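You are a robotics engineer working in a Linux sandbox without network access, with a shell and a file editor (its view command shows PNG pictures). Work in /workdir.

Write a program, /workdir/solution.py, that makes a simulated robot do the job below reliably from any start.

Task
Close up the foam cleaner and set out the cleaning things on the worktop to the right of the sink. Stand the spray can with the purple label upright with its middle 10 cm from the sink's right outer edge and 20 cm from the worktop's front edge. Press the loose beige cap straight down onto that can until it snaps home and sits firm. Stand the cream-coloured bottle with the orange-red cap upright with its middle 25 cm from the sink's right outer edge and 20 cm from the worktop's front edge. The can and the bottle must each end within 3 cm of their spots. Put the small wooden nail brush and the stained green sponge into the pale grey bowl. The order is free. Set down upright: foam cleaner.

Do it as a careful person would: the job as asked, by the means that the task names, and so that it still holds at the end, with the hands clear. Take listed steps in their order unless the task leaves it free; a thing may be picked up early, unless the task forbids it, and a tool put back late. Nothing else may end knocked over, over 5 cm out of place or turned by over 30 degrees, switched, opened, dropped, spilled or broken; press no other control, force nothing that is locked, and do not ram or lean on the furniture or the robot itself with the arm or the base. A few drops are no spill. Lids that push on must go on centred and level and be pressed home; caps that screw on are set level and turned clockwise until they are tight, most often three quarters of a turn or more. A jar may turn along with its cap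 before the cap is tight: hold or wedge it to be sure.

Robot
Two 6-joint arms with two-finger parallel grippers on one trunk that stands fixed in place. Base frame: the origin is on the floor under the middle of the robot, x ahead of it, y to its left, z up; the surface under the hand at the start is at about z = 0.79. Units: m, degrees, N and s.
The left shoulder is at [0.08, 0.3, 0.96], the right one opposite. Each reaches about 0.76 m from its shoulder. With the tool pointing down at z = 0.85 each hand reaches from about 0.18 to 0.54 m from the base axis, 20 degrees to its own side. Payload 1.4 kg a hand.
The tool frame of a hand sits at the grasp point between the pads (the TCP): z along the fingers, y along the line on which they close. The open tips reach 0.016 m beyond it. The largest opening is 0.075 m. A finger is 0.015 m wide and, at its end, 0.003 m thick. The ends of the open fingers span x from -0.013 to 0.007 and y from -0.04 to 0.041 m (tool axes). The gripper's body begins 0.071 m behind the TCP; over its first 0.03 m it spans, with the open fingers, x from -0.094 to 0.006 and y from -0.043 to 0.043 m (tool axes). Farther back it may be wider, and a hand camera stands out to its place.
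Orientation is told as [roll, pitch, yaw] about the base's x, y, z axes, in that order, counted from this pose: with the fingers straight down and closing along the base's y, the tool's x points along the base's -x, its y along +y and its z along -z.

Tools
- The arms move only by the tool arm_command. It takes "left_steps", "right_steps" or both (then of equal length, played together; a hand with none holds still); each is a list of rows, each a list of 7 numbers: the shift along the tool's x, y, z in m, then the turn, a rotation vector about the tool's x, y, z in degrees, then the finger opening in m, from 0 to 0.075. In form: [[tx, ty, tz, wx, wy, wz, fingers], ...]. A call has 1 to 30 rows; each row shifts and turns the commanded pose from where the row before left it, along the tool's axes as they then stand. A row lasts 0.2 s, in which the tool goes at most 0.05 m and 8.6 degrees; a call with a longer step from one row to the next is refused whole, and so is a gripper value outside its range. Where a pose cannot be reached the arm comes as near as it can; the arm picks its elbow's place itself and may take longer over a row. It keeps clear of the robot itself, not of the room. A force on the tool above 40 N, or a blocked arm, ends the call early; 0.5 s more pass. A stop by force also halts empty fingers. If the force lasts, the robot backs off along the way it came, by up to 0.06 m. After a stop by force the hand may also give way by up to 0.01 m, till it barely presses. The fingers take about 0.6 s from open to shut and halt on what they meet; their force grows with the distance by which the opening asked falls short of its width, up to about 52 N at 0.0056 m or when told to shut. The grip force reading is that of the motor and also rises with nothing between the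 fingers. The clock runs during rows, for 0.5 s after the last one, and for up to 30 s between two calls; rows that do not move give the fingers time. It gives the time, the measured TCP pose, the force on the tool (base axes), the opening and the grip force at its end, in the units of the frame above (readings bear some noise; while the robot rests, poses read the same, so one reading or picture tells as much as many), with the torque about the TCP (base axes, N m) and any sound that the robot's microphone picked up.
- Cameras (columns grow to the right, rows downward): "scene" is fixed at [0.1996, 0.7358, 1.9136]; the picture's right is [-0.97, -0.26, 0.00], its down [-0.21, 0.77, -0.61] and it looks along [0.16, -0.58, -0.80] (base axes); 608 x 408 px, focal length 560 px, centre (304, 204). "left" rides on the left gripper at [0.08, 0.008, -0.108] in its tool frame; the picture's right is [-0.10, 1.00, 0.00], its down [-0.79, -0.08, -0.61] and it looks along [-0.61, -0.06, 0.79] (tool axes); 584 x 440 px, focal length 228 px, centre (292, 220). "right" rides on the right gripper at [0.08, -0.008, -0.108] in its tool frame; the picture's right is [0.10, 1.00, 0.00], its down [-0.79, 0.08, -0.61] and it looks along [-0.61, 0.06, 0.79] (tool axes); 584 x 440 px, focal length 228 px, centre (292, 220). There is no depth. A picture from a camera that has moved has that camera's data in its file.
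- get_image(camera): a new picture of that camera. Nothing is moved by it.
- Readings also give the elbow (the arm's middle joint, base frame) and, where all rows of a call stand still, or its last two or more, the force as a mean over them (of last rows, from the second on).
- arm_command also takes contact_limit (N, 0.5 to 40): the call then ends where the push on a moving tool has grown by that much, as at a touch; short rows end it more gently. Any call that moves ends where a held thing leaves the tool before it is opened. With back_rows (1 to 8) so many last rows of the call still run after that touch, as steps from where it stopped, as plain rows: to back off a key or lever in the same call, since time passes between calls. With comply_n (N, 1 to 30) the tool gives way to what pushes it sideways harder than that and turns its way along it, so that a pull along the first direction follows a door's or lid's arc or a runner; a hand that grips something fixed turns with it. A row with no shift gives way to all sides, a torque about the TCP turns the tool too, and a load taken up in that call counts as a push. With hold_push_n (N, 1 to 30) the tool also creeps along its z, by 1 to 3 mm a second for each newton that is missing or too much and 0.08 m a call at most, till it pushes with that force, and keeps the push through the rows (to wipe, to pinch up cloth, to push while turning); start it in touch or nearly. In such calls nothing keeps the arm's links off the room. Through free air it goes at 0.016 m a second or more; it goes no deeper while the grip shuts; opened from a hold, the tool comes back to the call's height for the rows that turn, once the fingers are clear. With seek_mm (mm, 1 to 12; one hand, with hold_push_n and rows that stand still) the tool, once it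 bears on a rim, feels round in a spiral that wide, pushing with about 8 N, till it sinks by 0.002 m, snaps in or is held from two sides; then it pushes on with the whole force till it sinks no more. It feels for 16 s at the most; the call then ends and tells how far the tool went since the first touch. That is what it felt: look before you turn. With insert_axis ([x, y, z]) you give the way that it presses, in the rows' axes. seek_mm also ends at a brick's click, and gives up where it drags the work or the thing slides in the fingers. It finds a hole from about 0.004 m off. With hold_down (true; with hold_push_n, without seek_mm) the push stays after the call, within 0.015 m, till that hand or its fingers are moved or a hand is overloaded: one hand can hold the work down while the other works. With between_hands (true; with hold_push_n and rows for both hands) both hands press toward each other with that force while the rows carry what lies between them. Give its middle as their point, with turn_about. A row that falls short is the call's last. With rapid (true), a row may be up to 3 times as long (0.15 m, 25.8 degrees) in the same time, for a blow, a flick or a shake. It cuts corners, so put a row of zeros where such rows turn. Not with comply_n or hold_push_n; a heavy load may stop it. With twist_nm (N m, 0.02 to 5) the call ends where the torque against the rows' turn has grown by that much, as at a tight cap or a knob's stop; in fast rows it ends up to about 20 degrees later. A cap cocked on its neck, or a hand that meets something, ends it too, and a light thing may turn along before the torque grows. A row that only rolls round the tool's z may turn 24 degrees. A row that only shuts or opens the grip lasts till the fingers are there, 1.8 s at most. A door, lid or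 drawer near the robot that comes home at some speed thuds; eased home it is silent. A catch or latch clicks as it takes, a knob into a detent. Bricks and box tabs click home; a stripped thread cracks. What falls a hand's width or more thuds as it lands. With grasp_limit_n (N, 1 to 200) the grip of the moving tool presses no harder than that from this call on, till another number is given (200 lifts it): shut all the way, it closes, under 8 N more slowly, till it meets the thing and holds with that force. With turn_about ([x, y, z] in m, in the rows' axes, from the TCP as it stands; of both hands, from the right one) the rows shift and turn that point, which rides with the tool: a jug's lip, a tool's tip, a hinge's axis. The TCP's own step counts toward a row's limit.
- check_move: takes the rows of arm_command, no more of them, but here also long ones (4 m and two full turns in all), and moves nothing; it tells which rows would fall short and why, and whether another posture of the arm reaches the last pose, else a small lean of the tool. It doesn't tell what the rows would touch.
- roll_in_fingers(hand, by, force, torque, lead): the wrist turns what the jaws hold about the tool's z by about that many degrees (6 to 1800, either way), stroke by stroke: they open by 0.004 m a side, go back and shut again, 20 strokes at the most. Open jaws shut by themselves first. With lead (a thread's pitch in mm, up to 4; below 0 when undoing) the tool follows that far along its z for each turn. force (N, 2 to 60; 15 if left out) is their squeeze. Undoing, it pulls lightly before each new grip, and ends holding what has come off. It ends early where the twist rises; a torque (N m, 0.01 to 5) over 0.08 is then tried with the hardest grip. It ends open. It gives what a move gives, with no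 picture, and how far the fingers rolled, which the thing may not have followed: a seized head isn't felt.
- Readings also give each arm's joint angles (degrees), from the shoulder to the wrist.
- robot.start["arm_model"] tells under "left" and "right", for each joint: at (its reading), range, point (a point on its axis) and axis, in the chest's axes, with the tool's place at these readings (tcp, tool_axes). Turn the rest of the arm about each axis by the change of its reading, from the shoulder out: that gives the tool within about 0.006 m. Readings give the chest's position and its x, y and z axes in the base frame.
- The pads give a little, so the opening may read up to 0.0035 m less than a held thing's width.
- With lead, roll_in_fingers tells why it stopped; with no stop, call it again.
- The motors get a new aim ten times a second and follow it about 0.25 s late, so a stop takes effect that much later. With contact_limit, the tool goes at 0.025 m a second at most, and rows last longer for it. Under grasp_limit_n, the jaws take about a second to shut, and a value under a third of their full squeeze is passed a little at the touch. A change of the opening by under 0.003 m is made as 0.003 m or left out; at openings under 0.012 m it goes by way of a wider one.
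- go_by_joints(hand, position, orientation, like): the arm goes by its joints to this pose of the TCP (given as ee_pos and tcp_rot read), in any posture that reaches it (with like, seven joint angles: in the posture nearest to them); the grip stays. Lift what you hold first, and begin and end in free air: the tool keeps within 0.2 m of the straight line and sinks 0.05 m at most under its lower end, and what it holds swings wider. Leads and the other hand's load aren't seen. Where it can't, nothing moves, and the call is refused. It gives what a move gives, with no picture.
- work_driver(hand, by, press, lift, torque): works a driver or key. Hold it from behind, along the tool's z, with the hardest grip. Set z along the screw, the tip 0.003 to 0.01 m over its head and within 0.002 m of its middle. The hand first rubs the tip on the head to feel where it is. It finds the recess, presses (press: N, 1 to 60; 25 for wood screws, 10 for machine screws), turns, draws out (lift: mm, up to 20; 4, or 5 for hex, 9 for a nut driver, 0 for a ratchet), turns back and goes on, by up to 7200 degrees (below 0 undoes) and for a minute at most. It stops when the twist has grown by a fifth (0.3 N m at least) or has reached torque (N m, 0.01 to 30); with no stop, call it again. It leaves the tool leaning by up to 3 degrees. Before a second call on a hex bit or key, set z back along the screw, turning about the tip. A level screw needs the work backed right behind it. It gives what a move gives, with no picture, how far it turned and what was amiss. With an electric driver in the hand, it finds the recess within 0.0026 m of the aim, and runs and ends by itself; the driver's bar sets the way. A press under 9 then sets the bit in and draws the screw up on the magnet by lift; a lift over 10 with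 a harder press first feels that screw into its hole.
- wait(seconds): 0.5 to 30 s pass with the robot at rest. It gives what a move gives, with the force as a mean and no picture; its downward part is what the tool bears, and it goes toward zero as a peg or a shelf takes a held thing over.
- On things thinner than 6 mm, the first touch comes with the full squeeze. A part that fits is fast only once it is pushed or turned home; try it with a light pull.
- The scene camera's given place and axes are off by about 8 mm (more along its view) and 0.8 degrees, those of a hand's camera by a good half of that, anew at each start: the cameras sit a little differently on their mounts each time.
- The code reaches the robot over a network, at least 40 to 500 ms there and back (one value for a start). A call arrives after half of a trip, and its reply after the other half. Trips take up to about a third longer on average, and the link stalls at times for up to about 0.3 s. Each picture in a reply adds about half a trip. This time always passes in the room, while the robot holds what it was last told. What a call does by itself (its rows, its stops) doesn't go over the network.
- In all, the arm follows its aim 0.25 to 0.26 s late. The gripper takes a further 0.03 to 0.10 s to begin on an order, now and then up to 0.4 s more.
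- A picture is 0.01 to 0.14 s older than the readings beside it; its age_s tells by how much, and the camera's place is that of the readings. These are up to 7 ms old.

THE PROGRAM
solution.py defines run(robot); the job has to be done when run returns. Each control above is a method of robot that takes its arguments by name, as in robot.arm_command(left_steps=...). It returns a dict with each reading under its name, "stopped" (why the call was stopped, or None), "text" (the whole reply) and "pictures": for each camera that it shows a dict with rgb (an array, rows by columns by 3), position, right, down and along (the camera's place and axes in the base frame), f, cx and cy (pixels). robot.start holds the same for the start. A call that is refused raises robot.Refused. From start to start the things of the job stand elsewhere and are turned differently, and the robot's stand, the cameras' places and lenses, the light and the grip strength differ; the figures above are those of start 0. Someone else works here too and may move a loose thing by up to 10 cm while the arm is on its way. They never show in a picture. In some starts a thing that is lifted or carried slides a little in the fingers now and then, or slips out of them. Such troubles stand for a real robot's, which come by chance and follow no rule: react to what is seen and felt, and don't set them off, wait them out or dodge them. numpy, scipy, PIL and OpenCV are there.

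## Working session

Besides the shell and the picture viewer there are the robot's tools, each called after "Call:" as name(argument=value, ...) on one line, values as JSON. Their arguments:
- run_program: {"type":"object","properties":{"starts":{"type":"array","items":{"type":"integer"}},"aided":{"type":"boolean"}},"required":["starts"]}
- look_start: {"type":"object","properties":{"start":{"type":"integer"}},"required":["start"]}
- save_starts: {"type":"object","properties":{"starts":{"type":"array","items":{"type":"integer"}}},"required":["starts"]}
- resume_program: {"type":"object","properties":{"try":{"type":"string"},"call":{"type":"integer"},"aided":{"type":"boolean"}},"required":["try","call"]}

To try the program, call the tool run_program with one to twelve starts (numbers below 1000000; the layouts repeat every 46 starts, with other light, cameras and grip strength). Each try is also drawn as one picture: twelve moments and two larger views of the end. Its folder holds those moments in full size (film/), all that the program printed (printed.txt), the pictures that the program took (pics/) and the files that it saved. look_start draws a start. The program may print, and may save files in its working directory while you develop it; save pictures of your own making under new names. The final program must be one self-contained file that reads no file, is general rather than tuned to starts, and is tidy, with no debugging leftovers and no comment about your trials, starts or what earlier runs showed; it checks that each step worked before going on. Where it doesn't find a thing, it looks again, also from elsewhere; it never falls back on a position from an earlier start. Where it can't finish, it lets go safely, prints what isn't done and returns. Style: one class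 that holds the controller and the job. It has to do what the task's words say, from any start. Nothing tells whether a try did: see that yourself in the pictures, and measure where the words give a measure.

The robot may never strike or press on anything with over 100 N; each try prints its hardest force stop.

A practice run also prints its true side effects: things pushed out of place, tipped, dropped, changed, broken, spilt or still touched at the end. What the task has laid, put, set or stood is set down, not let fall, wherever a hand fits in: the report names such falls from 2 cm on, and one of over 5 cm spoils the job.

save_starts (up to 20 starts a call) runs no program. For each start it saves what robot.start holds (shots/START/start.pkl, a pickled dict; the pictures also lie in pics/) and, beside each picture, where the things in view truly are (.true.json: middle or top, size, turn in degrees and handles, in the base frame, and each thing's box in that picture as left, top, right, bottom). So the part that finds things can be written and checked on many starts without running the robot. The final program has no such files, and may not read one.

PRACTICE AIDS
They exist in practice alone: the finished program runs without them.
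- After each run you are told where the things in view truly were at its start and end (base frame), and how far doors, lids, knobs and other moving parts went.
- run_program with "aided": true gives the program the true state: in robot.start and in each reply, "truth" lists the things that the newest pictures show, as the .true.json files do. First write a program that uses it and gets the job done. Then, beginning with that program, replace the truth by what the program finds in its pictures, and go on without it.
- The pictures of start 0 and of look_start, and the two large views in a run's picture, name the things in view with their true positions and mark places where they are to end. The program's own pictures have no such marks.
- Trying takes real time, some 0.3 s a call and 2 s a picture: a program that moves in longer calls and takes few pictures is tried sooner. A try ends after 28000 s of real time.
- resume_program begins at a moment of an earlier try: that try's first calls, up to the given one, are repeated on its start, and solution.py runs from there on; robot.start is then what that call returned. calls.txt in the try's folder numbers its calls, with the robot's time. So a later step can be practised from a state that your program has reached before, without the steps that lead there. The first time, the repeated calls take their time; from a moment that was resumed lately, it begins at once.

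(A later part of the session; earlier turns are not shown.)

```bash
cd /workdir; cat src/50_move.py src/55_find.py
```

```text
    # -------------------------------------------------------------------- moving

    def send(self, arm, rows, **options):
        """Play rows on one arm; a stop leaves the arm's state as it then reads."""
        for first in range(0, len(rows), 30):
            steps = {arm.hand + "_steps": np.array(rows[first:first + 30]).tolist()}
            try:
                self.reading = self.robot.arm_command(**steps, **options)
            except self.robot.Refused as refusal:
                reason = str(refusal)
            else:
                self.snapped |= "heard: snap" in self.reading["text"]
                short = "out of reach" in self.reading["text"]
                reason = "a pose was out of reach" if short else self.reading["stopped"]
            if reason:
                self.take_stock(arm)
                raise RuntimeError(reason.split(";")[0])

    def take_stock(self, arm):
        """Command an arm to stay where it has come to rest."""
        self.reading = self.robot.wait(seconds=0.5)
        arm.load = max(arm.load, 0.0) if self.holds(arm) else 0.0
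        arm.aims, arm.goal = self.joints(arm), self.pose(arm)
        arm.lead, arm.trim = np.zeros(6), np.zeros(6)
        axes, places = forward(arm.hand, arm.aims + arm.load * lift_per_newton(arm.hand, arm.aims))
        arm.command = places[4], axes
        with contextlib.suppress(self.robot.Refused):
            self.reading = self.robot.go_by_joints(
                hand=arm.hand, position=places[4].tolist(), like=self.reading[arm.hand + "_joint angles"],
                orientation=Rotation.from_matrix(axes @ POINTING_DOWN).as_euler("xyz", degrees=True).tolist())

    def drive(self, arm, places, axes, loads):
        """Send the tool through true poses, making up for the joints' softness and friction."""
        q = true_joints(arm.hand, places, axes, arm.error, loads)[0]
        aims = q + arm.trim + loads[:, None] * lift_per_newton(arm.hand, q)
        rows = []
        for step, angles in zip(np.diff(np.vstack([arm.aims, q]), axis=0), aims):
            arm.lead = np.clip(arm.lead + 2 * step, -JOINT_LAG, JOINT_LAG)
            facing, joints = forward(arm.hand, angles + arm.lead)
            shift, turning = compose(invert(arm.command), (joints[4], facing))
            twist = spin_of(turning)
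            count = 1 + int(max(np.linalg.norm(shift) / 0.048, np.linalg.norm(twist) / 0.145))
            rows += [[*(shift / count @ spin(twist * k / count)), *np.degrees(twist / count), arm.opening]
                     for k in range(count)]
            arm.command = joints[4], facing
        arm.aims, arm.goal, arm.load = q[-1], (places[-1], axes[-1]), loads[-1]
        self.send(arm, rows)

    def glide(self, arm, goal, pace=0.008, bends=np.zeros((1, 5)), load=None):
        """Move smoothly to a true pose at about pace per row, and shift to another load."""
        share = np.linspace(0, 1, 41)
        covered = np.r_[0, np.cumsum(strides(*route(arm.goal, goal, bends, share)) + 1e-6)]
        change = 0.0 if load is None else load - arm.load
        count = int(np.clip(2 + covered[-1] / pace + min(abs(change), 6), 2, 30))
        taken = np.r_[eased(min(count, 8)), np.ones(max(count - 8, 0))]
        arm.trim = arm.trim * np.exp(-covered[-1] / 0.4)
        self.drive(arm, *route(arm.goal, goal, bends, np.interp(eased(count) * covered[-1], covered, share)),
                   arm.load + change * taken)

    def settle(self, arm, within=0.0012):
        """Trim the command till the tool, in free air, rests on its goal."""
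        for _ in range(5):
            gap = pose_gap(self.pose(arm), arm.goal)
            self.note("  settle", gap * ([1000] * 3 + [57.3] * 3))  #DEV
            if np.linalg.norm(gap * [1, 1, 1, 0.1, 0.1, 0.1]) < within:
                return
            arm.trim = np.clip(arm.trim + 0.85 * (arm.aims - self.joints(arm)), -2.5, 2.5)
            self.glide(arm, arm.goal)

    def fingers(self, arm, opening, force=40):
        arm.opening = opening
        self.send(arm, [[0.0] * 6 + [opening]] * 2, grasp_limit_n=force)

    def holds(self, arm):
        """Whether the fingers stand as far apart as the thing that they should have."""
        if arm.held is None:
            return False
        width = arm.held.kind.grip.width
        return 0.45 * width - 0.003 < self.width(arm) < width + 0.009

    def scenery(self, skip=()):
        return np.vstack([placed(KEEP_OUT, self.corner, 0), self.things_blocks(skip)])

    def obstacles(self, arm, skip=()):
        """Blocks for all that an arm has to stay clear of, the other arm included."""
        other = self.other(arm)
        centres, radii = self.body(other, self.joints(other), OPEN)
        return np.vstack([self.scenery(skip)] + [
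            block(z - radius, z + radius, 2 * radius, at=(x, y))
            for (x, y, z), radius in zip(centres, radii) if not 0.006 < radius <= 0.02])

    def other(self, arm):
        return self.arms["left" if arm.hand == "right" else "right"]

    def strain(self, arm, poses, blocks, held, opening):
        """How tight true tool poses are for the arm, and the least room that each one leaves."""
        q, leeway = true_joints(arm.hand, *poses, arm.error)
        centres, radii = self.body(arm, q, opening)
        leeway = np.minimum(leeway, distances(centres[..., -1, :], ROBOT_BODY) - radii[-1])
        if held is not None:
            points = held.place + hull(*held.kind.outlines)[::2] @ held.axes.T
            centres = np.concatenate([centres, poses[0][..., None, :] + points @ poses[1].mT], axis=-2)
            radii = np.r_[radii, np.full(len(points), 0.001)]
        room = np.minimum(distances(centres, blocks) - radii, 3 * (centres[..., 2] - radii - TOP))
        tight = np.exp(-np.maximum(room, -0.03) / 0.008) - 100 * np.minimum(room, 0)
        cost = (0.7 * tight.max(axis=-1) + 0.05 * tight.sum(axis=-1)
                + np.exp(-np.maximum(leeway, -0.03) / 0.008) - 100 * np.minimum(leeway, 0))
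        return cost + 0.02 * (q[..., 4] / 40) ** 2, np.minimum(room.min(axis=-1), leeway)

    def travel(self, arm, goal, skip=()):
        """Go to a true pose by the best way round all obstacles; a load is kept level and low."""
        blocks, held = self.obstacles(arm, skip), arm.held
        opening = self.width(arm)
        share = np.linspace(0, 1, 33)

        def judge(bends):
            poses = route(arm.goal, goal, bends, share)
            cost, room = self.strain(arm, poses, blocks, held, opening)
            if held is not None:
                cost = cost + 1.5 * (poses[0] + poses[1] @ held.place)[..., 2]
            steps = strides(*poses)
            total = ((1 + 10 * (cost[:, 1:] + cost[:, :-1] - 2 * cost.min())) * steps).sum(axis=1)
            needed = np.minimum(0.004, room[:, :1] + 0.15 * np.cumsum(steps, axis=1))
            lacking = np.maximum(needed - room[:, 1:], 0).max(axis=1)
            return total + 1000 * lacking, room, lacking

        spread = np.array([0.05, 0.05, 0.05, 12, 0 if held else 12]) / np.arange(1, 5)[:, None]
        elite = np.zeros((2, 4, 5))
        elite[1, 0, 2] = 0.06
        for _ in range(14):
            bends = np.concatenate([
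                elite[:2], elite.mean(axis=0) + spread * self.random.standard_normal((38, 4, 5))])
            totals, room, lacking = judge(bends)
            order = totals.argsort()
            elite, room, lacking = bends[order[:7]], room[order[0]], lacking[order[0]]
            spread = 0.6 * spread + 0.4 * elite.std(axis=0)
            if room.min() > 0.03 and not elite[0].any():
                break
        self.note("travel", arm.hand, goal[0] * 1000, "room", room[[0, room.argmin(), -1]] * 1000)  #DEV
        if lacking > 0.004:
            raise RuntimeError("there is no clear way for the arm")
        self.glide(arm, goal, 0.012 if held or room.min() < 0.015 else 0.024, elite[0],
                   held.kind.grip.weight if held else 0.0)

    def park(self, arm):
        side = SIDE[arm.hand]
        goal = np.array([0.21, 0.52 * side, 1.03]), aim(55 * side, 65)
        if np.linalg.norm(arm.goal[0] - goal[0]) > 0.01:
            self.travel(arm, goal)

    # ------------------------------------------------------------------- finding

    def survey(self):
        """Look over the worktop with all cameras, calibrate the arms and find the things."""
        views = [self.make_view(hand, self.robot.start["pictures"][hand]) for hand in SIDE]
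        for k, (hand, place, *angles) in enumerate(SURVEY):
            arm = self.arms[hand]
            self.glide(arm, true_tool(hand, inverse(hand, np.array(place), aim(*angles))[0], arm.error), 0.025)
            views.append(self.look(hand))
            if k == 3:
                views.append(self.look("scene"))
        self.calibrate(views)
        self.note("corner", self.corner * 1000, [view.agreed for view in views])  #DEV
        for arm in self.arms.values():
            arm.goal = true_tool(arm.hand, arm.aims, arm.error)
        if any(sum(view.name == hand for view in self.map) < 3 for hand in SIDE):
            raise RuntimeError("the pictures of the worktop do not fit together")
        names = ("can", "bottle", "holder", "bowl", "brush", "sponge", "cap")
        for name in names:
            self.spot(name, views)
        for name in names:
            if name not in self.things:
                with contextlib.suppress(RuntimeError):
                    self.find(name)

    def spot(self, name, views):
        """Search some views for a thing and note where it is; False if they do not show it."""
        thing = self.search(name, views)
        if thing is not None:
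            self.things[name] = thing
        return thing is not None

    def recheck(self, name, view):
        """Fit a thing afresh near where it was last seen; False if it is not there."""
        thing = self.fit_standing(self.things[name], [view])
        self.note("recheck", name, (thing.place - self.things[name].place) * 1000, thing.contrast, float(thing.tint), thing.sureness)  #DEV
        if thing.sureness > SURE:
            self.things[name] = thing
        return thing.sureness > SURE

    def confirm(self, name, view):
        """Whether a view shows a thing near where it was last seen; if not, it is found anew."""
        there = self.recheck(name, view)
        if not there:
            self.find(name, [view])
        return there

    def glance(self):
        """See in the scene camera whether anything has left its place, and find it again."""
        view = self.look("scene")
        for name in list(self.things):
            thing = self.fit_standing(self.things[name], [view], (0.001,))
            if thing.seen > 0.6 and thing.sureness < SURE and thing.contrast < 0.7 * thing.kind.contrast:
                self.note("GONE", name, thing.contrast, float(thing.tint), thing.seen)  #DEV
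                with contextlib.suppress(RuntimeError):
                    self.find(name)

    def middle(self, name):
        thing = self.things[name]
        return thing.place + thing.axes @ thing.kind.patch

    def view_of(self, point, seen_from=()):
        """Take a hand's picture of a point, from another side than the given views."""
        options = []
        for arm in self.arms.values():
            if self.other(arm).held:
                continue
            outward = heading_of(point - arm_base(arm.hand))
            turns, pitch, away = np.array(list(itertools.product(
                range(-45, 61, 15), (25, 40, 55, 70), (0.24, 0.3, 0.38)))).T
            turns *= -SIDE[arm.hand]
            axes = aim(outward + turns, pitch)
            eyes = point - away[:, None] * aim(outward + turns, pitch - 12)[..., 2]
            places = eyes - axes @ CAMERA_PLACE[arm.hand]
            blocks = self.obstacles(arm)
            cost, room = self.strain(arm, (places, axes), blocks, arm.held, OPEN)
            sight = point + unit(eyes - point)[:, None] * np.linspace(0.06, 0.22, 9)[:, None]
            cost += (distances(sight, blocks).min(axis=1) < 0.015) + 2 * away
            cost += 0.5 * np.linalg.norm(places - arm.goal[0], axis=1) + 10 * (room < 0.015)
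            for view in seen_from:
                cost += 2 * np.exp(-np.linalg.norm(eyes - view.place, axis=1) / 0.1)
            options += [(cost[k], arm, (places[k], axes[k])) for k in [cost.argmin()]]
        _, arm, pose = min(options, key=lambda option: option[0])
        self.park(self.other(arm))
        self.travel(arm, pose)
        return self.look(arm.hand)

    def find(self, name, views=()):
        """Look for a thing from more and more sides till two looks in a row have shown it."""
        views = [*views, self.look("scene")]
        points = [self.corner + place for place in HIDING_PLACES]
        if name in self.things:
            points = [self.middle(name)] * 2 + points
        seen = self.spot(name, views)
        for point in points:
            views.append(self.view_of(self.middle(name) if seen else point, views))
            before, seen = seen, self.spot(name, views[-4:])
            if before and seen:
                return
        if not seen:
            self.things.pop(name, None)
            raise RuntimeError(f"the {name} was not found")

    def seen_in_bowl(self, name, view):
        """Whether a view, or else one from another side, shows a thing's colour inside the bowl."""
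        inside = hull(*(loop(z, across) for z in (0.04, 0.06, 0.08) for across in (0.03, 0.06, 0.09)))
        for again in (False, True):
            if again:
                view = self.view_of(self.middle("bowl"), [view])
                self.confirm("bowl", view)
            pixels = project(view, (self.things["bowl"].place + inside)[None])[0]
            seen = sample(view.clear, pixels)
            share = (sample(self.likeness(view, KINDS[name].colour), pixels) * seen).sum() / (seen.sum() + 20)
            self.note("in bowl", name, float(share), int(seen.sum()))  #DEV
            if share > 0.05:
                return True
        return False
```

```bash
cd /workdir; cat src/60_hand.py src/70_job.py src/90_run.py
```

```text
    # ------------------------------------------------------------------ handling

    def grips(self, arm, thing, blocks):
        """Tool poses for taking a thing, with their costs and the least room on the way in."""
        grip = thing.kind.grip
        if grip.along is None:
            headings = heading_of(thing.place - arm_base(arm.hand)) + np.arange(-45, 46, 5)
        else:
            headings = heading_of(thing.axes[:, 0]) + grip.along + np.array([0, 180])
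        heading, height, pitch, shift, lean = np.array(list(itertools.product(
            headings, grip.heights, grip.pitches, grip.shifts, grip.leans))).T
        places = (thing.place + thing.axes @ grip.at + height[:, None] * UP
                  + shift[:, None] * turn(2, heading)[..., 0])
        axes = turn(2, heading) @ turn(0, lean) @ aim(0, pitch)
        way = drawn_off(grip, (places, np.array([axes] * 3)), np.linspace(0, APPROACH, 3)[:, None, None])
        cost, room = self.strain(arm, way, blocks, None, grip.opening)
        cost = (cost.max(axis=0) + cost.mean(axis=0) + 0.002 * np.abs(pitch - grip.pitches[1])
                + 10 * (height - grip.heights[0]) + (shift / 0.035) ** 2 + (lean / 20) ** 2)
        self.tried = np.array([pitch, height * 1000, shift * 1000, lean, room.min(axis=0) * 1000]).T  #DEV
        return places, axes, cost, room.min(axis=0)

    def room_to_grip(self, thing, blocks):
        return max(self.grips(arm, thing, blocks)[3].max() for arm in self.arms.values())

    def choose_grip(self, name, targets):
        """The arm, and the thing's pose in its hand, that suit both taking and setting down."""
        thing, there, options = self.things[name], self.scenery([name, "bowl"]), []
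        for arm in self.arms.values():
            places, axes, cost, room = self.grips(arm, thing, self.scenery())
            for k in np.argsort(cost)[:16]:
                if room[k] > BRUSHING:
                    hold = compose(invert((places[k], axes[k])), (thing.place, thing.axes))
                    ends = self.strain(arm, compose(targets, invert(hold)), there, None, thing.kind.grip.opening)[0]
                    options.append((cost[k] + 2 * ends.min(), arm, hold))
                    options[-1] += (self.tried[k],)  #DEV
        if not options:
            raise RuntimeError(f"the {name} is out of reach")
        best = min(options, key=lambda option: option[0])
        self.note("grip", name, best[1].hand, best[0], len(options), best[3])  #DEV
        return best[1:3]

    def home_in(self, arm, name, hold):
        """Bring the open fingers round a thing, looking on the way; False if it has gone."""
        grip = self.things[name].kind.grip

        def grasp(back):
            thing = self.things[name]
            return drawn_off(grip, compose((thing.place, thing.axes), invert(hold)), back)

        self.travel(arm, grasp(APPROACH))
        if arm.opening != grip.opening:
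            self.fingers(arm, grip.opening)
        for now, back in itertools.pairwise([*grip.looks, 0.0]):
            before, view = self.things[name].place, self.look(arm.hand)
            if not self.recheck(name, view) or np.linalg.norm(self.things[name].place - before) > 0.012:
                self.glide(arm, backed(drawn_off(grip, arm.goal, APPROACH - now), up=0.01))
                self.find(name, [view])
                return False
            self.glide(arm, grasp(back), 0.006)
            self.settle(arm, 0.003 if back else 0.002)
        return True

    def pick(self, name, targets):
        """Grip a thing and lift it just off the worktop; return the arm that holds it."""
        for _ in range(3):
            arm, hold = self.choose_grip(name, targets)
            self.park(self.other(arm))
            if self.home_in(arm, name, hold):
                break
        else:
            raise RuntimeError(f"the {name} does not keep its place")
        arm.held = thing_at(name, self.things.pop(name).kind, *hold)
        grip = arm.held.kind.grip
        self.fingers(arm, 0.0, grip.force)
        self.note("gripped", name, self.width(arm) * 1000, self.reading[arm.hand + "_gripper_force"])  #DEV
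        self.check_hold(arm)
        self.glide(arm, backed(arm.goal, up=0.014), 0.005, load=min(grip.weight, STANDING_LOAD))
        self.note("  lifted", (self.pose(arm)[0] - arm.goal[0]) * 1000, self.reading[arm.hand + "_wrist_force"])  #DEV
        self.see_held(arm)
        return arm

    def check_hold(self, arm):
        if not self.holds(arm):
            raise RuntimeError(f"the {arm.held.name} is not in the fingers")

    def track(self, arm, view):
        """Fit a held thing, which may slide and swing between the pads and go oval in their grip."""
        held, tool = arm.held, self.tool_in(view)
        place, axes = compose(tool, (held.place, held.axes))
        across, closing, along = tool[1].T
        level = unit(np.cross(closing, UP))
        squeeze = max(1 - (self.width(arm) + 0.003) / held.kind.grip.width, 0)
        oval = np.eye(3) + squeeze * (np.outer(level, level) - np.outer(closing, closing))
        moves = np.array([np.r_[across, 0, 0, 0], np.r_[along, 0, 0, 0],
                          8 * np.r_[np.cross(closing, place - tool[0]), closing]])

        def fitted(drop, *steps):
            return self.refine(thing_at(held.name, held.kind, place - drop * UP, oval @ axes), [view], moves, steps)

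        thing = fitted(0.0, 0.0003)
        slid = max((fitted(drop, 0.002, 0.001, 0.0003) for drop in (0.0, 0.025)), key=lambda fit: fit.support)
        self.note("held", thing.name, self.width(arm) * 1000, (thing.place - place) * 1000, thing.support, thing.contrast, "slid", (slid.place - place) * 1000, tilt_of(np.linalg.solve(oval, slid.axes)), slid.support, slid.contrast)  #DEV
        if slid.support > 1.2 * thing.support + 2 and slid.contrast > 1.3 * thing.contrast + 0.02:
            thing = slid
            self.note("SLID")  #DEV
        if thing.contrast > 0.2:
            axes = Rotation.from_matrix(np.linalg.solve(oval, thing.axes)).as_matrix()
            held.place, held.axes = compose(invert(tool), (thing.place, axes))

    def see_held(self, arm):
        """See how a thing lies in the fingers; return the view with that thing masked out."""
        self.check_hold(arm)
        view, held = self.look(arm.hand), arm.held
        if held.kind.grip.tracked:
            self.track(arm, view)
        place, axes = compose(self.tool_in(view), (held.place, held.axes))
        pixels = project(view, place + hull(*held.kind.outlines) @ axes.T)[0]
        shape = cv2.convexHull(np.clip(pixels, -5000, 5000).astype(np.int32))
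        cv2.polylines(cv2.fillConvexPoly(view.clear, shape, 0), [shape], True, 0, 9)
        return view

    def carry(self, arm, targets, skip=()):
        """Carry the held thing to the easiest of some poses, and return that pose."""
        held = arm.held
        poses = compose(targets, invert((held.place, held.axes)))
        cost = self.strain(arm, poses, self.obstacles(arm, skip), held, OPEN)[0]
        turning = np.linalg.norm(spin_of(poses[1] @ arm.goal[1].T), axis=1)
        best = (cost + 0.05 * turning).argmin()
        self.travel(arm, (poses[0][best], poses[1][best]))
        return targets[0][best], targets[1][best]

    def hold_at(self, arm, place, axes, within=0.003):
        """Bring the held thing to a pose close by."""
        self.glide(arm, compose((place, axes), invert((arm.held.place, arm.held.axes))), 0.006)
        self.settle(arm, within)

    def set_down(self, arm, depth, opening=OPEN):
        """Lower the held thing by up to depth, hand over its weight and let go."""
        start = arm.goal
        for down in np.arange(0.005, depth + 0.001, 0.005):
            self.glide(arm, backed(start, up=-down))
            above = self.pose(arm)[0][2] - arm.goal[0][2]
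            self.note("  lower", down * 1000, above * 1000, self.reading[arm.hand + "_wrist_force"])  #DEV
            if above > 0.008:
                self.glide(arm, backed(arm.goal, up=above - 0.003))
                break
        self.glide(arm, arm.goal, load=0.0)
        self.let_go(arm, opening)

    def let_go(self, arm, opening=OPEN):
        """Open the fingers and draw back; the thing is taken to stand below where it was."""
        held = arm.held
        place, axes = compose(self.pose(arm), (held.place, held.axes))
        self.note("release", held.name, place * 1000, tilt_of(axes))  #DEV
        self.things[held.name] = thing_at(held.name, held.kind, np.r_[place[:2], TOP], turn(2, heading_of(axes[:, 0])))
        arm.held = None
        self.fingers(arm, opening)
        self.glide(arm, backed(drawn_off(held.kind.grip, arm.goal, APPROACH), up=0.005), 0.007)
        if opening < OPEN:
            self.fingers(arm, OPEN)

    @staticmethod
    def any_way_round(place):
        headings = np.arange(0, 360, 10)
        return np.tile(place, (len(headings), 1)), turn(2, headings)

    def stand_at(self, arm, targets):
        """Carry the held thing to one of some poses on the worktop and stand it there."""
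        held = arm.held
        place, axes = self.carry(arm, (targets[0] + 0.014 * UP, targets[1]))
        self.see_held(arm)
        self.hold_at(arm, place - 0.011 * UP, axes)
        self.set_down(arm, 0.005, held.kind.grip.opening)
        self.confirm(held.name, self.look(arm.hand))

    def move(self, name, targets):
        self.stand_at(self.pick(name, (targets[0] + 0.014 * UP, targets[1])), targets)

    def spot_blocks(self):
        return placed([block(0, 0.25, 0.07, at=spot) for spot in SPOTS.values()], self.corner, 0)

    def free_spot(self, name, near):
        """Poses on the nearest free part of the worktop that has room for a thing."""
        spots = self.corner + np.array(list(itertools.product(
            np.arange(0.07, 0.4, 0.01), np.arange(-0.55, -0.05, 0.01), [0])))
        room = distances(spots + 0.02 * UP, np.vstack([self.scenery([name]), self.spot_blocks()]))
        return self.any_way_round(
            spots[(np.linalg.norm(spots - near, axis=1) + 10 * np.maximum(0.085 - room, 0)).argmin()])

    def free_hand(self, arm, in_place):
        """Put down what a hand still holds, on a free spot or in place, and open it."""
        held = arm.held
        if held is None:
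            if arm.opening < OPEN:
                self.glide(arm, arm.goal, load=0.0)
                self.glide(arm, backed(arm.goal, 0.04, 0.015))
                self.fingers(arm, OPEN)
        elif not self.holds(arm):
            self.let_go(arm)
            self.find(held.name)
        elif in_place or held.name == "holder":
            self.set_down(arm, compose(arm.goal, (held.place, held.axes))[0][2] - TOP, held.kind.grip.opening)
            self.find(held.name)
        else:
            self.glide(arm, backed(arm.goal, up=0.008))
            self.stand_at(arm, self.free_spot(held.name, arm.goal[0]))

    def recover(self):
        """After trouble, make sure that both hands are empty and open."""
        for arm, in_place in itertools.product(self.arms.values(), (False, False, True, True)):
            with contextlib.suppress(RuntimeError):
                self.free_hand(arm, in_place)

    # ----------------------------------------------------------------------- job

    def know(self, *names):
        """Bring up to date where everything stands, and find these things if need be."""
        self.glance()
        for name in names:
            if name not in self.things:
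                self.find(name)

    def into_bowl(self, name):
        """Lay a thing into the bowl, to one side so that the next finds room beside it."""
        first = next(iter(self.in_bowl.values()), None)

        def targets(height):
            places, axes = self.any_way_round(self.things["bowl"].place + height * UP)
            if first is None:
                return places + 0.014 * axes[..., 1], axes
            return places[:2] - 0.012 * first[:, 1], first @ turn(2, np.array([0, 180]))

        self.know("bowl")
        if name not in self.things:
            if self.seen_in_bowl(name, self.view_of(self.middle("bowl"))):
                self.in_bowl[name] = np.eye(3)
                return
            self.find(name)
        arm = self.pick(name, targets(0.04))
        for _ in range(3):
            before = self.things["bowl"].place
            place, axes = self.carry(arm, targets(0.095), skip=["bowl"])
            if self.confirm("bowl", self.see_held(arm)):
                break
        else:
            raise RuntimeError("the bowl does not keep its place")
        place = place + self.things["bowl"].place - before
        self.hold_at(arm, place - (0.06 if first is None else 0.025) * UP, axes)
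        self.set_down(arm, 0.04, min(arm.held.kind.grip.width + 0.012, OPEN))
        del self.things[name]
        if not self.seen_in_bowl(name, self.look(arm.hand)):
            raise RuntimeError(f"the {name} is not seen in the bowl")
        self.in_bowl[name] = axes

    def on_spot(self, name):
        return (name in self.things
                and np.linalg.norm((self.things[name].place - self.corner)[:2] - SPOTS[name]) < ON_SPOT)

    def make_way(self, name, spot):
        """Stand the chopstick holder aside, so that a hand gets at what is behind it."""
        holder, others = self.things["holder"], self.scenery(["holder", name])
        foot = loop(0.02, 0.096, 0.076, 0.02) @ holder.axes.T
        taken = np.vstack([self.scenery(["holder"]), placed(KINDS[name].blocks, spot, 0)])

        def cost(place):
            aside = thing_at("holder", holder.kind, place, holder.axes)
            own = placed(holder.kind.blocks, place, heading_of(holder.axes[:, 0]))
            lacking = [0.015 - self.room_to_grip(self.things[name], np.vstack([others, own])),
                       0.015 - self.room_to_grip(aside, taken),
                       0.025 - distances(place + foot, taken).min(), place[1] - self.corner[1] + 0.07]
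            return np.linalg.norm(place - holder.place) + 10 * np.maximum(lacking, 0).sum()

        places = holder.place + list(itertools.product((-0.03, -0.06, -0.09), np.arange(-0.1, 0.1, 0.03), [0]))
        self.holder_home = self.holder_home or holder
        self.move("holder", (min(places, key=cost)[None], holder.axes[None]))
        self.find(name)

    def holder_is_back(self):
        if self.holder_home is None:
            return True
        holder = self.things.get("holder")
        return holder is not None and (np.linalg.norm(holder.place - self.holder_home.place) < 0.025
                                       and holder.axes[:, 0] @ self.holder_home.axes[:, 0] > 0.96)

    def put_holder_back(self):
        self.know("holder")
        self.move("holder", (self.holder_home.place[None] - [0.01, 0, 0], self.holder_home.axes[None]))

    def stand(self, name):
        """Stand a thing on its spot, once nothing is in the way."""
        self.know(name)
        spot = self.corner + [*SPOTS[name], 0]
        for other in {"can", "cap", "bottle", "brush", "sponge"} & set(self.things) - {name}:
            blocks = self.things_blocks(skip=set(self.things) - {other})
            if distances(spot + 0.02 * UP, blocks) < 0.05:
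                self.move(other, self.free_spot(other, self.things[other].place))
        room, without = (self.room_to_grip(self.things[name], self.scenery(skip)) for skip in ([], ["holder"]))
        if room <= BRUSHING < without:
            self.make_way(name, spot)
        self.move(name, self.any_way_round(spot))
        self.note("stood", name, (self.things[name].place - spot) * 1000)  #DEV
        if not self.on_spot(name):
            raise RuntimeError(f"the {name} has missed its spot")

    def set_cap(self):
        """Set the cap on the can, centred and level."""
        def above(height):
            return self.things["can"].place + (CAP_SEAT + height) * UP

        arm = self.pick("cap", self.any_way_round(above(0.02)))
        for _ in range(3):
            axes = self.carry(arm, self.any_way_round(above(0.06)))[1]
            if self.confirm("can", self.see_held(arm)):
                break
        else:
            raise RuntimeError("the can does not keep its place")
        self.hold_at(arm, above(0.045), axes)
        self.hold_at(arm, above(0.02), axes, 0.002)
        if not self.recheck("can", self.see_held(arm)):
            self.glide(arm, backed(arm.goal, up=0.04))
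            raise RuntimeError("the can is not under the cap")
        self.hold_at(arm, above(0.008), axes, 0.0015)
        self.set_down(arm, 0.01)
        self.things["cap"] = self.cap_on_can()
        self.confirm("cap", self.look(arm.hand))

    def press_cap(self):
        """Press on the middle of the cap with shut fingers, harder and harder till it snaps."""
        top, options = self.things["can"].place + (CAP_SEAT + 0.048) * UP, []
        for arm in self.arms.values():
            axes = aim(heading_of(top - arm_base(arm.hand)), np.arange(76, 50, -4))
            places = top - axes @ [0.002, 0, 0.016]
            cost = self.strain(arm, (places + 0.015 * UP, axes), self.scenery(), None, 0.0)[0]
            cost += 0.03 * np.arange(len(cost)) + 0.5 * np.linalg.norm(top - arm.goal[0])
            options += [(cost[k], arm, (places[k], axes[k])) for k in [cost.argmin()]]
        _, arm, touch = min(options, key=lambda option: option[0])
        self.park(self.other(arm))
        self.fingers(arm, 0.0, 10)
        self.travel(arm, backed(touch, up=0.015))
        self.settle(arm, 0.002)
        self.glide(arm, touch, 0.004)
        for force in range(3, 40, 4):
            firm = self.snapped and force > 12
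            self.glide(arm, touch, load=-force)
            self.note("press", force, (self.pose(arm)[0] - touch[0]) * 1000, self.reading[arm.hand + "_wrist_force"], self.snapped)  #DEV
            if firm:
                break
        self.glide(arm, touch, load=0.0)
        self.glide(arm, backed(touch, 0.02, 0.015))
        self.fingers(arm, OPEN)
        return self.look(arm.hand)

    def close_can(self):
        """Put the cap on the can and press it home."""
        self.know("can", "cap")
        if self.things["cap"].place[2] < TOP + CAP_SEAT / 2:
            self.snapped = False
            self.set_cap()
        if self.things["cap"].place[2] < TOP + CAP_SEAT / 2:
            raise RuntimeError("the cap has come off the can")
        view = self.press_cap()
        if not self.snapped:
            raise RuntimeError("the cap has not snapped home")
        del self.things["cap"]
        self.kinds["can"] = self.things["can"].kind = KINDS["capped can"]
        self.confirm("can", view)

    def review(self):
        """Look once more at all that is done, and take the hands away."""
        for name in ("can", "bottle", "bowl"):
            if name in self.things:
                view = self.view_of(self.middle(name))
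                self.confirm(name, view)
                if name == "bowl" and self.in_bowl and not self.seen_in_bowl([*self.in_bowl][-1], view):
                    self.in_bowl.popitem()
        for arm in self.arms.values():
            self.park(arm)
        self.reviewed = True

    def open_steps(self):
        """What is still to do, in order."""
        steps = [
            ("put the brush into the bowl", "brush" in self.in_bowl, lambda: self.into_bowl("brush")),
            ("put the sponge into the bowl", "sponge" in self.in_bowl, lambda: self.into_bowl("sponge")),
            ("stand the can on its spot", self.on_spot("can"), lambda: self.stand("can")),
            ("put the chopstick holder back", self.holder_is_back(), self.put_holder_back),
            ("press the cap onto the can", self.kinds["can"] is KINDS["capped can"], self.close_can),
            ("stand the bottle on its spot", self.on_spot("bottle"), lambda: self.stand("bottle")),
            ("check the result", self.reviewed, self.review),
        ]
        return {what: step for what, done, step in steps if not done}

    def work(self):
        """Do each step till it has worked or its tries are used up; say what is left undone."""
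        tries = collections.Counter()
        try:
            self.survey()
            while steps := [step for step in self.open_steps().items() if tries[step[0]] < TRIES]:
                what, step = steps[0]
                tries[what] += 1
                self.reviewed = False
                try:
                    step()
                except RuntimeError as trouble:
                    print(f"A try to {what} has failed: {trouble}.")
                    self.note("TROUBLE", trouble)  #DEV
                    self.recover()
        except Exception as error:
            print(f"The job is given up: {error}.")
            import traceback; print(traceback.format_exc()[-700:])  #DEV
            self.recover()
        for what in self.open_steps():
            print(f"Not done: {what}.")


def run(robot):
    CleaningJob(robot).work()
```

```bash
cd /workdir; cat src/30_calib.py; cat dev/build.sh dev/hook_scatter.py dev/sumup.sh dev/ed.py; cat dev/t_fallen2.py; cat dev/t_fallen.py
```

```text
    # ------------------------------------------------------------------ pictures

    def look(self, name):
        """Take a picture and find out where its camera truly was."""
        view = self.make_view(name, self.robot.get_image(camera=name)["pictures"][name])
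        if self.map and name != "scene" and abs(self.arms[name].load) < 1:
            self.locate(view)
        self.last_view = view  #DEV
        if hasattr(self.robot, "view"): self.robot.view(view)  #DEV
        return view

    def make_view(self, name, picture):
        """Wrap a picture with the best guess of its camera's true pose."""
        view = Record(name=name, rgb=np.ascontiguousarray(picture["rgb"]), f=picture["f"],
                      centre=np.array([picture["cx"], picture["cy"]]) - 0.5, grain={}, likeness={})
        if name == "scene":
            u, _, vt = np.linalg.svd(np.column_stack([picture[k] for k in ("right", "down", "along")]))
            view.given = np.array(picture["position"], float), u @ vt
            view.place, view.axes = self.scene_pose or view.given
        else:
            arm = self.arms[name]
            view.q = self.joints(arm)
            view.place, view.axes = true_camera(name, view.q, arm.error, arm.load)
        view.clear = self.robot_mask(view)
        return view

    def robot_mask(self, view):
        """1 where no part of the robot hides the view."""
        clear = np.ones(view.rgb.shape[:2], np.uint8)
        for arm in self.arms.values():
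            if arm.hand == view.name:
                place, axes = self.tool_in(view)
                for part in gripper_parts(self.width(arm)):
                    shape = cv2.convexHull(project(view, place + part @ axes.T)[0].astype(np.int32))
                    cv2.fillConvexPoly(clear, shape, 0)
            else:
                centres, radii = self.body(arm, self.joints(arm), OPEN)
                for pixel, depth, radius in zip(*project(view, centres), radii):
                    if depth > 0.04:
                        size = (radius + 0.008) * view.f / depth
                        cv2.circle(clear, pixel.astype(int).tolist(), int(size), 0, -1)
        return cv2.erode(clear, np.ones((5, 5), np.uint8))

    def tool_in(self, view):
        """The true tool pose at the moment of a hand's picture."""
        mount = camera_mount(view.name, self.arms[view.name].error)
        return compose((view.place, view.axes), invert(mount))

    # --------------------------------------------------------------- calibration

    def grain(self, view, key):
        """The fine pattern of the worktop or wall as a view shows it, and where it is sharp."""
        plane = self.planes[key]
        grey = np.log(cv2.cvtColor(view.rgb, cv2.COLOR_RGB2GRAY).astype(np.float32) + 8)
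        rows, columns = np.mgrid[:grey.shape[0], :grey.shape[1]]
        gap = (plane.corner - view.place) @ plane.normal
        steep = rays(view, np.stack([columns, rows], axis=-1)) @ plane.normal * np.sign(gap)
        sharp = steep > np.sqrt(abs(gap) / view.f / (3.5 * plane.cell))
        valid = rectify(view, view.clear * sharp, plane, cv2.INTER_NEAREST)
        image = blur(rectify(view, grey - np.median(grey), plane, cv2.INTER_CUBIC), 1.0)
        image -= blur(image, 5)
        view.grain[key] = image / np.sqrt(blur(image * image, 8) + 0.004 ** 2), valid

    @staticmethod
    def keypoints(image, valid):
        sift = cv2.SIFT_create(contrastThreshold=0.02)
        grey = np.clip(image * 45 + 128, 0, 255).astype(np.uint8)
        found = {point.pt: point for point in sift.detect(grey, cv2.erode(valid, np.ones((7, 7))))}
        points = sorted(found.values(), key=lambda point: -point.response * point.size)[:2000]
        for point in points:
            point.angle = 0
        points, marks = sift.compute(grey, points)
        return np.array([point.pt for point in points], np.float32).reshape(-1, 2), marks

    @staticmethod
    def match_keypoints(first, second, reach=60):
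        """Matching cells of two sheets that may be far out of register."""
        (a, marks_a), (b, marks_b) = first, second
        if min(len(a), len(b)) < 20:
            return None
        cost = (marks_a ** 2).sum(1)[:, None] + (marks_b ** 2).sum(1) - 2 * marks_a @ marks_b.T
        for axis in range(2):
            cost[np.abs(a[:, None, axis] - b[:, axis]) > reach] = np.inf
        own, partner = np.arange(len(a)), cost.argmin(axis=1)
        best, mutual = cost[own, partner], cost.argmin(axis=0)[partner] == own
        cost[own, partner] = np.inf
        good = mutual & (best < 0.72 * cost.min(axis=1))
        if good.sum() < 16:
            return None
        a, b = a[good], b[partner[good]]
        fits = cv2.findHomography(a, b, cv2.RANSAC, 2.5)[1].ravel() > 0
        return (a[fits], b[fits]) if fits.sum() >= 16 else None

    @staticmethod
    def match_patches(first, second, reach=7, half=10, step=14):
        """Matching cells of two sheets that are nearly in register."""
        (image_a, valid_a), (image_b, valid_b) = first, second
        wide = half + reach
        both = cv2.erode(valid_a & valid_b, np.ones((2 * half + 1, 2 * half + 1)))
        pairs = []
        for y, x in np.argwhere(both[wide:-wide:step, wide:-wide:step]) * step + wide:
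            score = cv2.matchTemplate(image_b[y - wide:y + wide + 1, x - wide:x + wide + 1],
                                      image_a[y - half:y + half + 1, x - half:x + half + 1],
                                      cv2.TM_CCOEFF_NORMED)
            _, peak, _, (u, v) = cv2.minMaxLoc(score)
            if peak < 0.6 or not (0 < u < 2 * reach and 0 < v < 2 * reach):
                continue
            (nw, north, ne), (west, _, east), (sw, south, se) = score[v - 1:v + 2, u - 1:u + 2]
            gx, gy = (east - west) / 2, (south - north) / 2
            xx, yy, xy = 2 * peak - east - west, 2 * peak - north - south, (ne + sw - nw - se) / 4
            det = xx * yy - xy * xy
            if det > 0.02 * (xx + yy) > 0:
                pairs.append((x, y, x + u - reach + (yy * gx - xy * gy) / det,
                              y + v - reach + (xx * gy - xy * gx) / det))
        return np.hsplit(np.array(pairs), 2) if len(pairs) >= 6 else None

    def link(self, key, first, second, cells):
        plane = self.planes[key]
        a, b = (project(view, plane.corner + own @ plane.steps)[0]
                for view, own in zip((first, second), cells))
        return Record(key=key, first=first, second=second, a=a, b=b)

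    def link_terms(self, link):
        """Weighted misfits of a link, with their slopes for both poses and the plane."""
        plane, first, second = self.planes[link.key], link.first, link.second
        ray = rays(first, link.a)
        steep = ray @ plane.normal
        depth = (plane.corner - first.place) @ plane.normal / steep
        point = first.place + ray * depth[:, None]
        pixel, far = project(second, point)
        flat = (pixel - second.centre) / second.f
        by_point = (second.axes.T[:2] - flat[:, :, None] * second.axes.T[2]) \
            * (second.f / np.maximum(far, 0.02))[:, None, None]
        by_plane = by_point @ (ray / steep[:, None])[:, :, None]
        by_place = by_point - by_plane * plane.normal
        slopes = np.concatenate([
            by_place, np.cross((point - first.place)[:, None], by_place),
            -by_point, np.cross(by_point, (point - second.place)[:, None]),
            by_plane * (link.key == "wall")], axis=-1)
        stretch = by_place @ first.axes[:, :2] * (depth / first.f)[:, None, None]
        weight = np.linalg.inv(np.linalg.cholesky(np.eye(2) + stretch @ stretch.mT)) / 0.3
        return (weight @ (pixel - link.b)[:, :, None])[..., 0], weight @ slopes

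    def pose_terms(self, view):
        """Weighted gap between a view's pose and the one the readings give, with slopes."""
        pose = view.place, view.axes
        if view.name == "scene":
            return pose_gap(pose, view.given) / SCENE_PLAY, np.diag(1 / SCENE_PLAY)
        error = self.arms[view.name].error
        expected = true_camera(view.name, view.q, error)
        if not hasattr(view, "slopes"):
            view.slopes = np.column_stack([
                pose_gap(true_camera(view.name, view.q, error + step), expected) / step.sum()
                for step in np.diag(ERROR_SPREAD / 100)])
        return (pose_gap(pose, expected) / ARM_PLAY,
                np.hstack([np.eye(6), -view.slopes]) / ARM_PLAY[:, None])

    def adjust(self, views, links, rounds, lenient, free_wall=False):
        """Fit the views' poses and the arms' errors to the links; return the normal matrix."""
        count, width = 6 * len(views), len(ERROR_MEAN)
        slots = {id(view): 6 * k + np.arange(6) for k, view in enumerate(views)}
        slots.update({hand: count + width * k + np.arange(width) for k, hand in enumerate(SIDE)})
        wall = count + 2 * width
        fixed = np.full(6, wall + 1)
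        for k in range(rounds):
            normal, pull = np.zeros((wall + 2, wall + 2)), np.zeros(wall + 2)

            def add(where, misfit, slopes):
                normal[np.ix_(where, where)] += slopes.T @ slopes
                pull[where] -= slopes.T @ misfit

            for link in links:
                misfit, slopes = self.link_terms(link)
                size = np.linalg.norm(misfit, axis=1)
                trust = (1 + (size / max(1.2, lenient * 0.4 ** k)) ** 2) ** -0.5
                link.agreed = int((size < 2).sum())
                add(np.r_[slots.get(id(link.first), fixed), slots[id(link.second)],
                          wall if free_wall else wall + 1],
                    (misfit * trust[:, None]).ravel(), (slopes * trust[:, None, None]).reshape(-1, 13))
            for view in views:
                add(np.r_[slots[id(view)], slots.get(view.name, [])].astype(int),
                    *self.pose_terms(view))
            for hand, arm in self.arms.items():
                normal[np.ix_(slots[hand], slots[hand])] += arm.certainty
                pull[slots[hand]] += arm.certainty @ (arm.mean - arm.error)
            normal[wall, wall] += 1 / 0.05 ** 2
            step = np.linalg.solve(normal[:-1, :-1], pull[:-1])
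            for view in views:
                view.place = view.place + step[slots[id(view)][:3]]
                view.axes = spin(step[slots[id(view)][3:]]) @ view.axes
            for hand, arm in self.arms.items():
                arm.error = arm.error + step[slots[hand]]
            if free_wall:
                self.planes["wall"].corner += self.planes["wall"].normal * step[wall]
        return normal[:-1, :-1], slots

    def register(self, views, rounds):
        """Match the patterns between all pairs of views and adjust to them."""
        links = []
        for key in self.planes:
            for view in views:
                self.grain(view, key)
            for first, second in itertools.combinations(views, 2):
                cells = self.match_patches(first.grain[key], second.grain[key])
                if cells is not None:
                    links.append(self.link(key, first, second, cells))
        normal, slots = self.adjust(views, links, rounds, 20, free_wall="wall" in self.planes)
        return links, normal, slots

    def calibrate(self, views):
        """Work out the arms' errors from a round of views, which then serve as the map."""
        for view in views:
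            self.grain(view, "top")
        marks = [self.keypoints(*view.grain["top"]) for view in views]
        links = []
        for i, j in itertools.combinations(range(len(views)), 2):
            cells = self.match_keypoints(marks[i], marks[j])
            if cells is not None:
                links.append(self.link("top", views[i], views[j], cells))
        self.adjust(views, links, 8, 150)
        self.register(views, 5)
        self.find_white(views)
        self.find_edges(views)
        self.planes["wall"] = sheet([self.corner[0] + WORKTOP_DEPTH, self.corner[1] + 0.6, 1.5],
                                    [0, -1, 0], [0, 0, -1], 0.9, 0.66, 0.003)
        links, normal, slots = self.register(views, 6)
        self.find_edges(views)
        for hand, arm in self.arms.items():
            arm.mean, arm.certainty = arm.error, normal[np.ix_(slots[hand], slots[hand])]
        for view in views:
            view.agreed = sum(link.agreed for link in links
                              if view is link.first or view is link.second)
            if view.name == "scene":
                self.scene_pose = view.place, view.axes
        self.map = [view for view in views if view.agreed >= 60]
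        for view, key in itertools.product(self.map, self.planes):
            self.grain(view, key)

    def locate(self, view):
        """Find a new hand view's true pose in the map, and learn more about its arm."""
        links = []
        for key in self.planes:
            self.grain(view, key)
            shared = [(view.grain[key][1] & known.grain[key][1]).sum() for known in self.map]
            for k in np.argsort(shared)[-4:]:
                cells = self.match_patches(self.map[k].grain[key], view.grain[key])
                if cells is not None:
                    links.append(self.link(key, self.map[k], view, cells))
        before = view.place, view.axes  #DEV
        normal, slots = self.adjust([view], links, 5, 20)
        arm, own = self.arms[view.name], np.ix_(slots[view.name], slots[view.name])
        arm.mean, arm.certainty = arm.error, np.linalg.inv(np.linalg.inv(normal)[own])
        self.note("  locate", sum(link.agreed for link in links), pose_gap((view.place, view.axes), before) * ([1000] * 3 + [57.3] * 3))  #DEV
#!/bin/bash
# dev build by default; "final" strips the development lines; "hook FILE" adds an experiment
cd /workdir; cat src/*.py > dev/prog.py
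if [ "$1" = final ]; then grep -v '#DEV$' dev/prog.py > solution.py
elif [ "$1" = hook ]; then cat dev/prog.py dev/$2 dev/rec.py > solution.py
else cat dev/prog.py dev/rec.py > solution.py; fi

# experiment: drop brush, sponge and cap at awkward places, then take pictures from several sides
def run(robot):
    j=CleaningJob(robot); j.survey()
    rng=np.random.default_rng(int(robot.start['pictures']['scene']['rgb'].sum())%100000)
    def drop(arm):
        n=arm.held.name; arm.held=None; j.fingers(arm,OPEN); j.glide(arm,backed(arm.goal,0.04,0.04)); j.park(arm); j.note('DROPPED',n)
    def shots(p):
        V=[j.look('scene')]
        for _ in range(3): V.append(j.view_of(p,V))
    bowl=j.things['bowl'].place
    for n in ('brush','sponge'):
        try:
            way=unit(j.things[n].place-bowl); r=rng.choice([0.04,0.055,0.07,0.085,0.095])
            T=j.any_way_round(bowl+way*r+0.095*UP); k=rng.integers(0,36); T=(T[0][[k,k-18]],T[1][[k,k-18]]) if n=='sponge' and False else T
            arm=j.pick(n,T); j.carry(arm,T); j.note('DROP',n,float(r)); drop(arm); shots(bowl+way*0.05+0.03*UP)
        except RuntimeError as e: print(n,e); j.recover()
    try:
        j.stand('can'); c=j.things['can'].place; way=unit(j.things['cap'].place-c); r=rng.choice([0.03,0.045,0.08,0.11])
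        T=j.any_way_round(c+way*r+0.19*UP); arm=j.pick('cap',T); j.carry(arm,T); j.note('DROP cap',float(r)); drop(arm); shots(c+way*0.1+0.03*UP)
    except RuntimeError as e: print('cap',e); j.recover()
#!/bin/bash
# sumup.sh NNN : events of a batch
for d in /workdir/runs/$1_*; do echo "== ${d##*_}: $(grep -E 'TROUBLE|GONE|SLID|stood' $d/notes.txt | sed -E 's/ +/ /g; s/\[ /[/; s/ 0\. ?\]/]/' | cut -c1-60 | tr '\n' ';')"; done
def sub(f,a,b,n=1):
    s=open('/workdir/src/'+f).read(); assert s.count(a)>=1,(f,a); open('/workdir/src/'+f,'w').write(s.replace(a,b) if n==0 else s.replace(a,b,n))
from show import *
import re
ims=[];lab=[]
cases=[]
for run in sorted(glob.glob('/workdir/runs/017_*')):
    run=run.split('/')[-1]
    for l in open(f'/workdir/runs/{run}/notes.txt'):
        m=re.match(r'\d+\|(\d+) DROPPED (brush|sponge)',l)
        if m: cases.append((run,m[2],list(range(int(m[1])+1,int(m[1])+5))))
cases.append(('016_start65','brush',[16,25,26]))
cases=[c for c in cases if (c[0][9:],c[1][0]) in [('0','b'),('1','s'),('11','s'),('14','s'),('65','b'),('11','b'),('16','s')]]+[('016_start65','brush',[16,17,18]),('016_start72','brush',[16,24]),('016_start63','brush',[17,18])]
for run,n,ks in cases:
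    job,V=load(run); job.things=V[ks[0]].things; job.kinds=dict(KINDS); L=[]; job.robot=Record(note=lambda t,j:L.append(t))
    vs=[V[k] for k in ks]; t0=time.time(); job.best=None; r=job.search_bowl(n,vs); t=job.best
    print(run[9:],'OK ' if r else 'no ',*L,'%.1fs'%(time.time()-t0))
    if t is None: continue
    P=t.place+t.axes@[0,0,.017]
    for v in (vs*2)[:4]: ims.append(crop(v,P,0.08,160,[t])); lab.append(run[9:]+n[0])
mont(ims,8,'/tmp/m.png',1,labels=lab)
from show import *
import re
ims=[];lab=[]
cases=[]
for run in sorted(glob.glob('/workdir/runs/017_*')):
    run=run.split('/')[-1]
    for l in open(f'/workdir/runs/{run}/notes.txt'):
        m=re.match(r'\d+\|(\d+) DROPPED (brush|sponge)',l)
        if m: cases.append((run,m[2],list(range(int(m[1])+1,int(m[1])+5))))
cases.append(('016_start65','brush',[16,25,26]))
for run,n,ks in cases:
    job,V=load(run); job.things=V[ks[0]].things; job.kinds=dict(KINDS); L=[]; job.robot=Record(note=lambda t,j:L.append(t))
    vs=[V[k] for k in ks]; t0=time.time(); job.best=None; r=job.search(n,vs,True); t=job.best
    print(run[9:],'OK ' if r else 'no ',*L,'%.1fs'%(time.time()-t0))
    if t is None: continue
    P=t.place+t.axes@[0,0,.017]
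    for v in vs[:3]: ims.append(crop(v,P,0.08,160,[t])); lab.append(run[9:]+n[0])
mont(ims,9,'/tmp/m.png',1,labels=lab)
```

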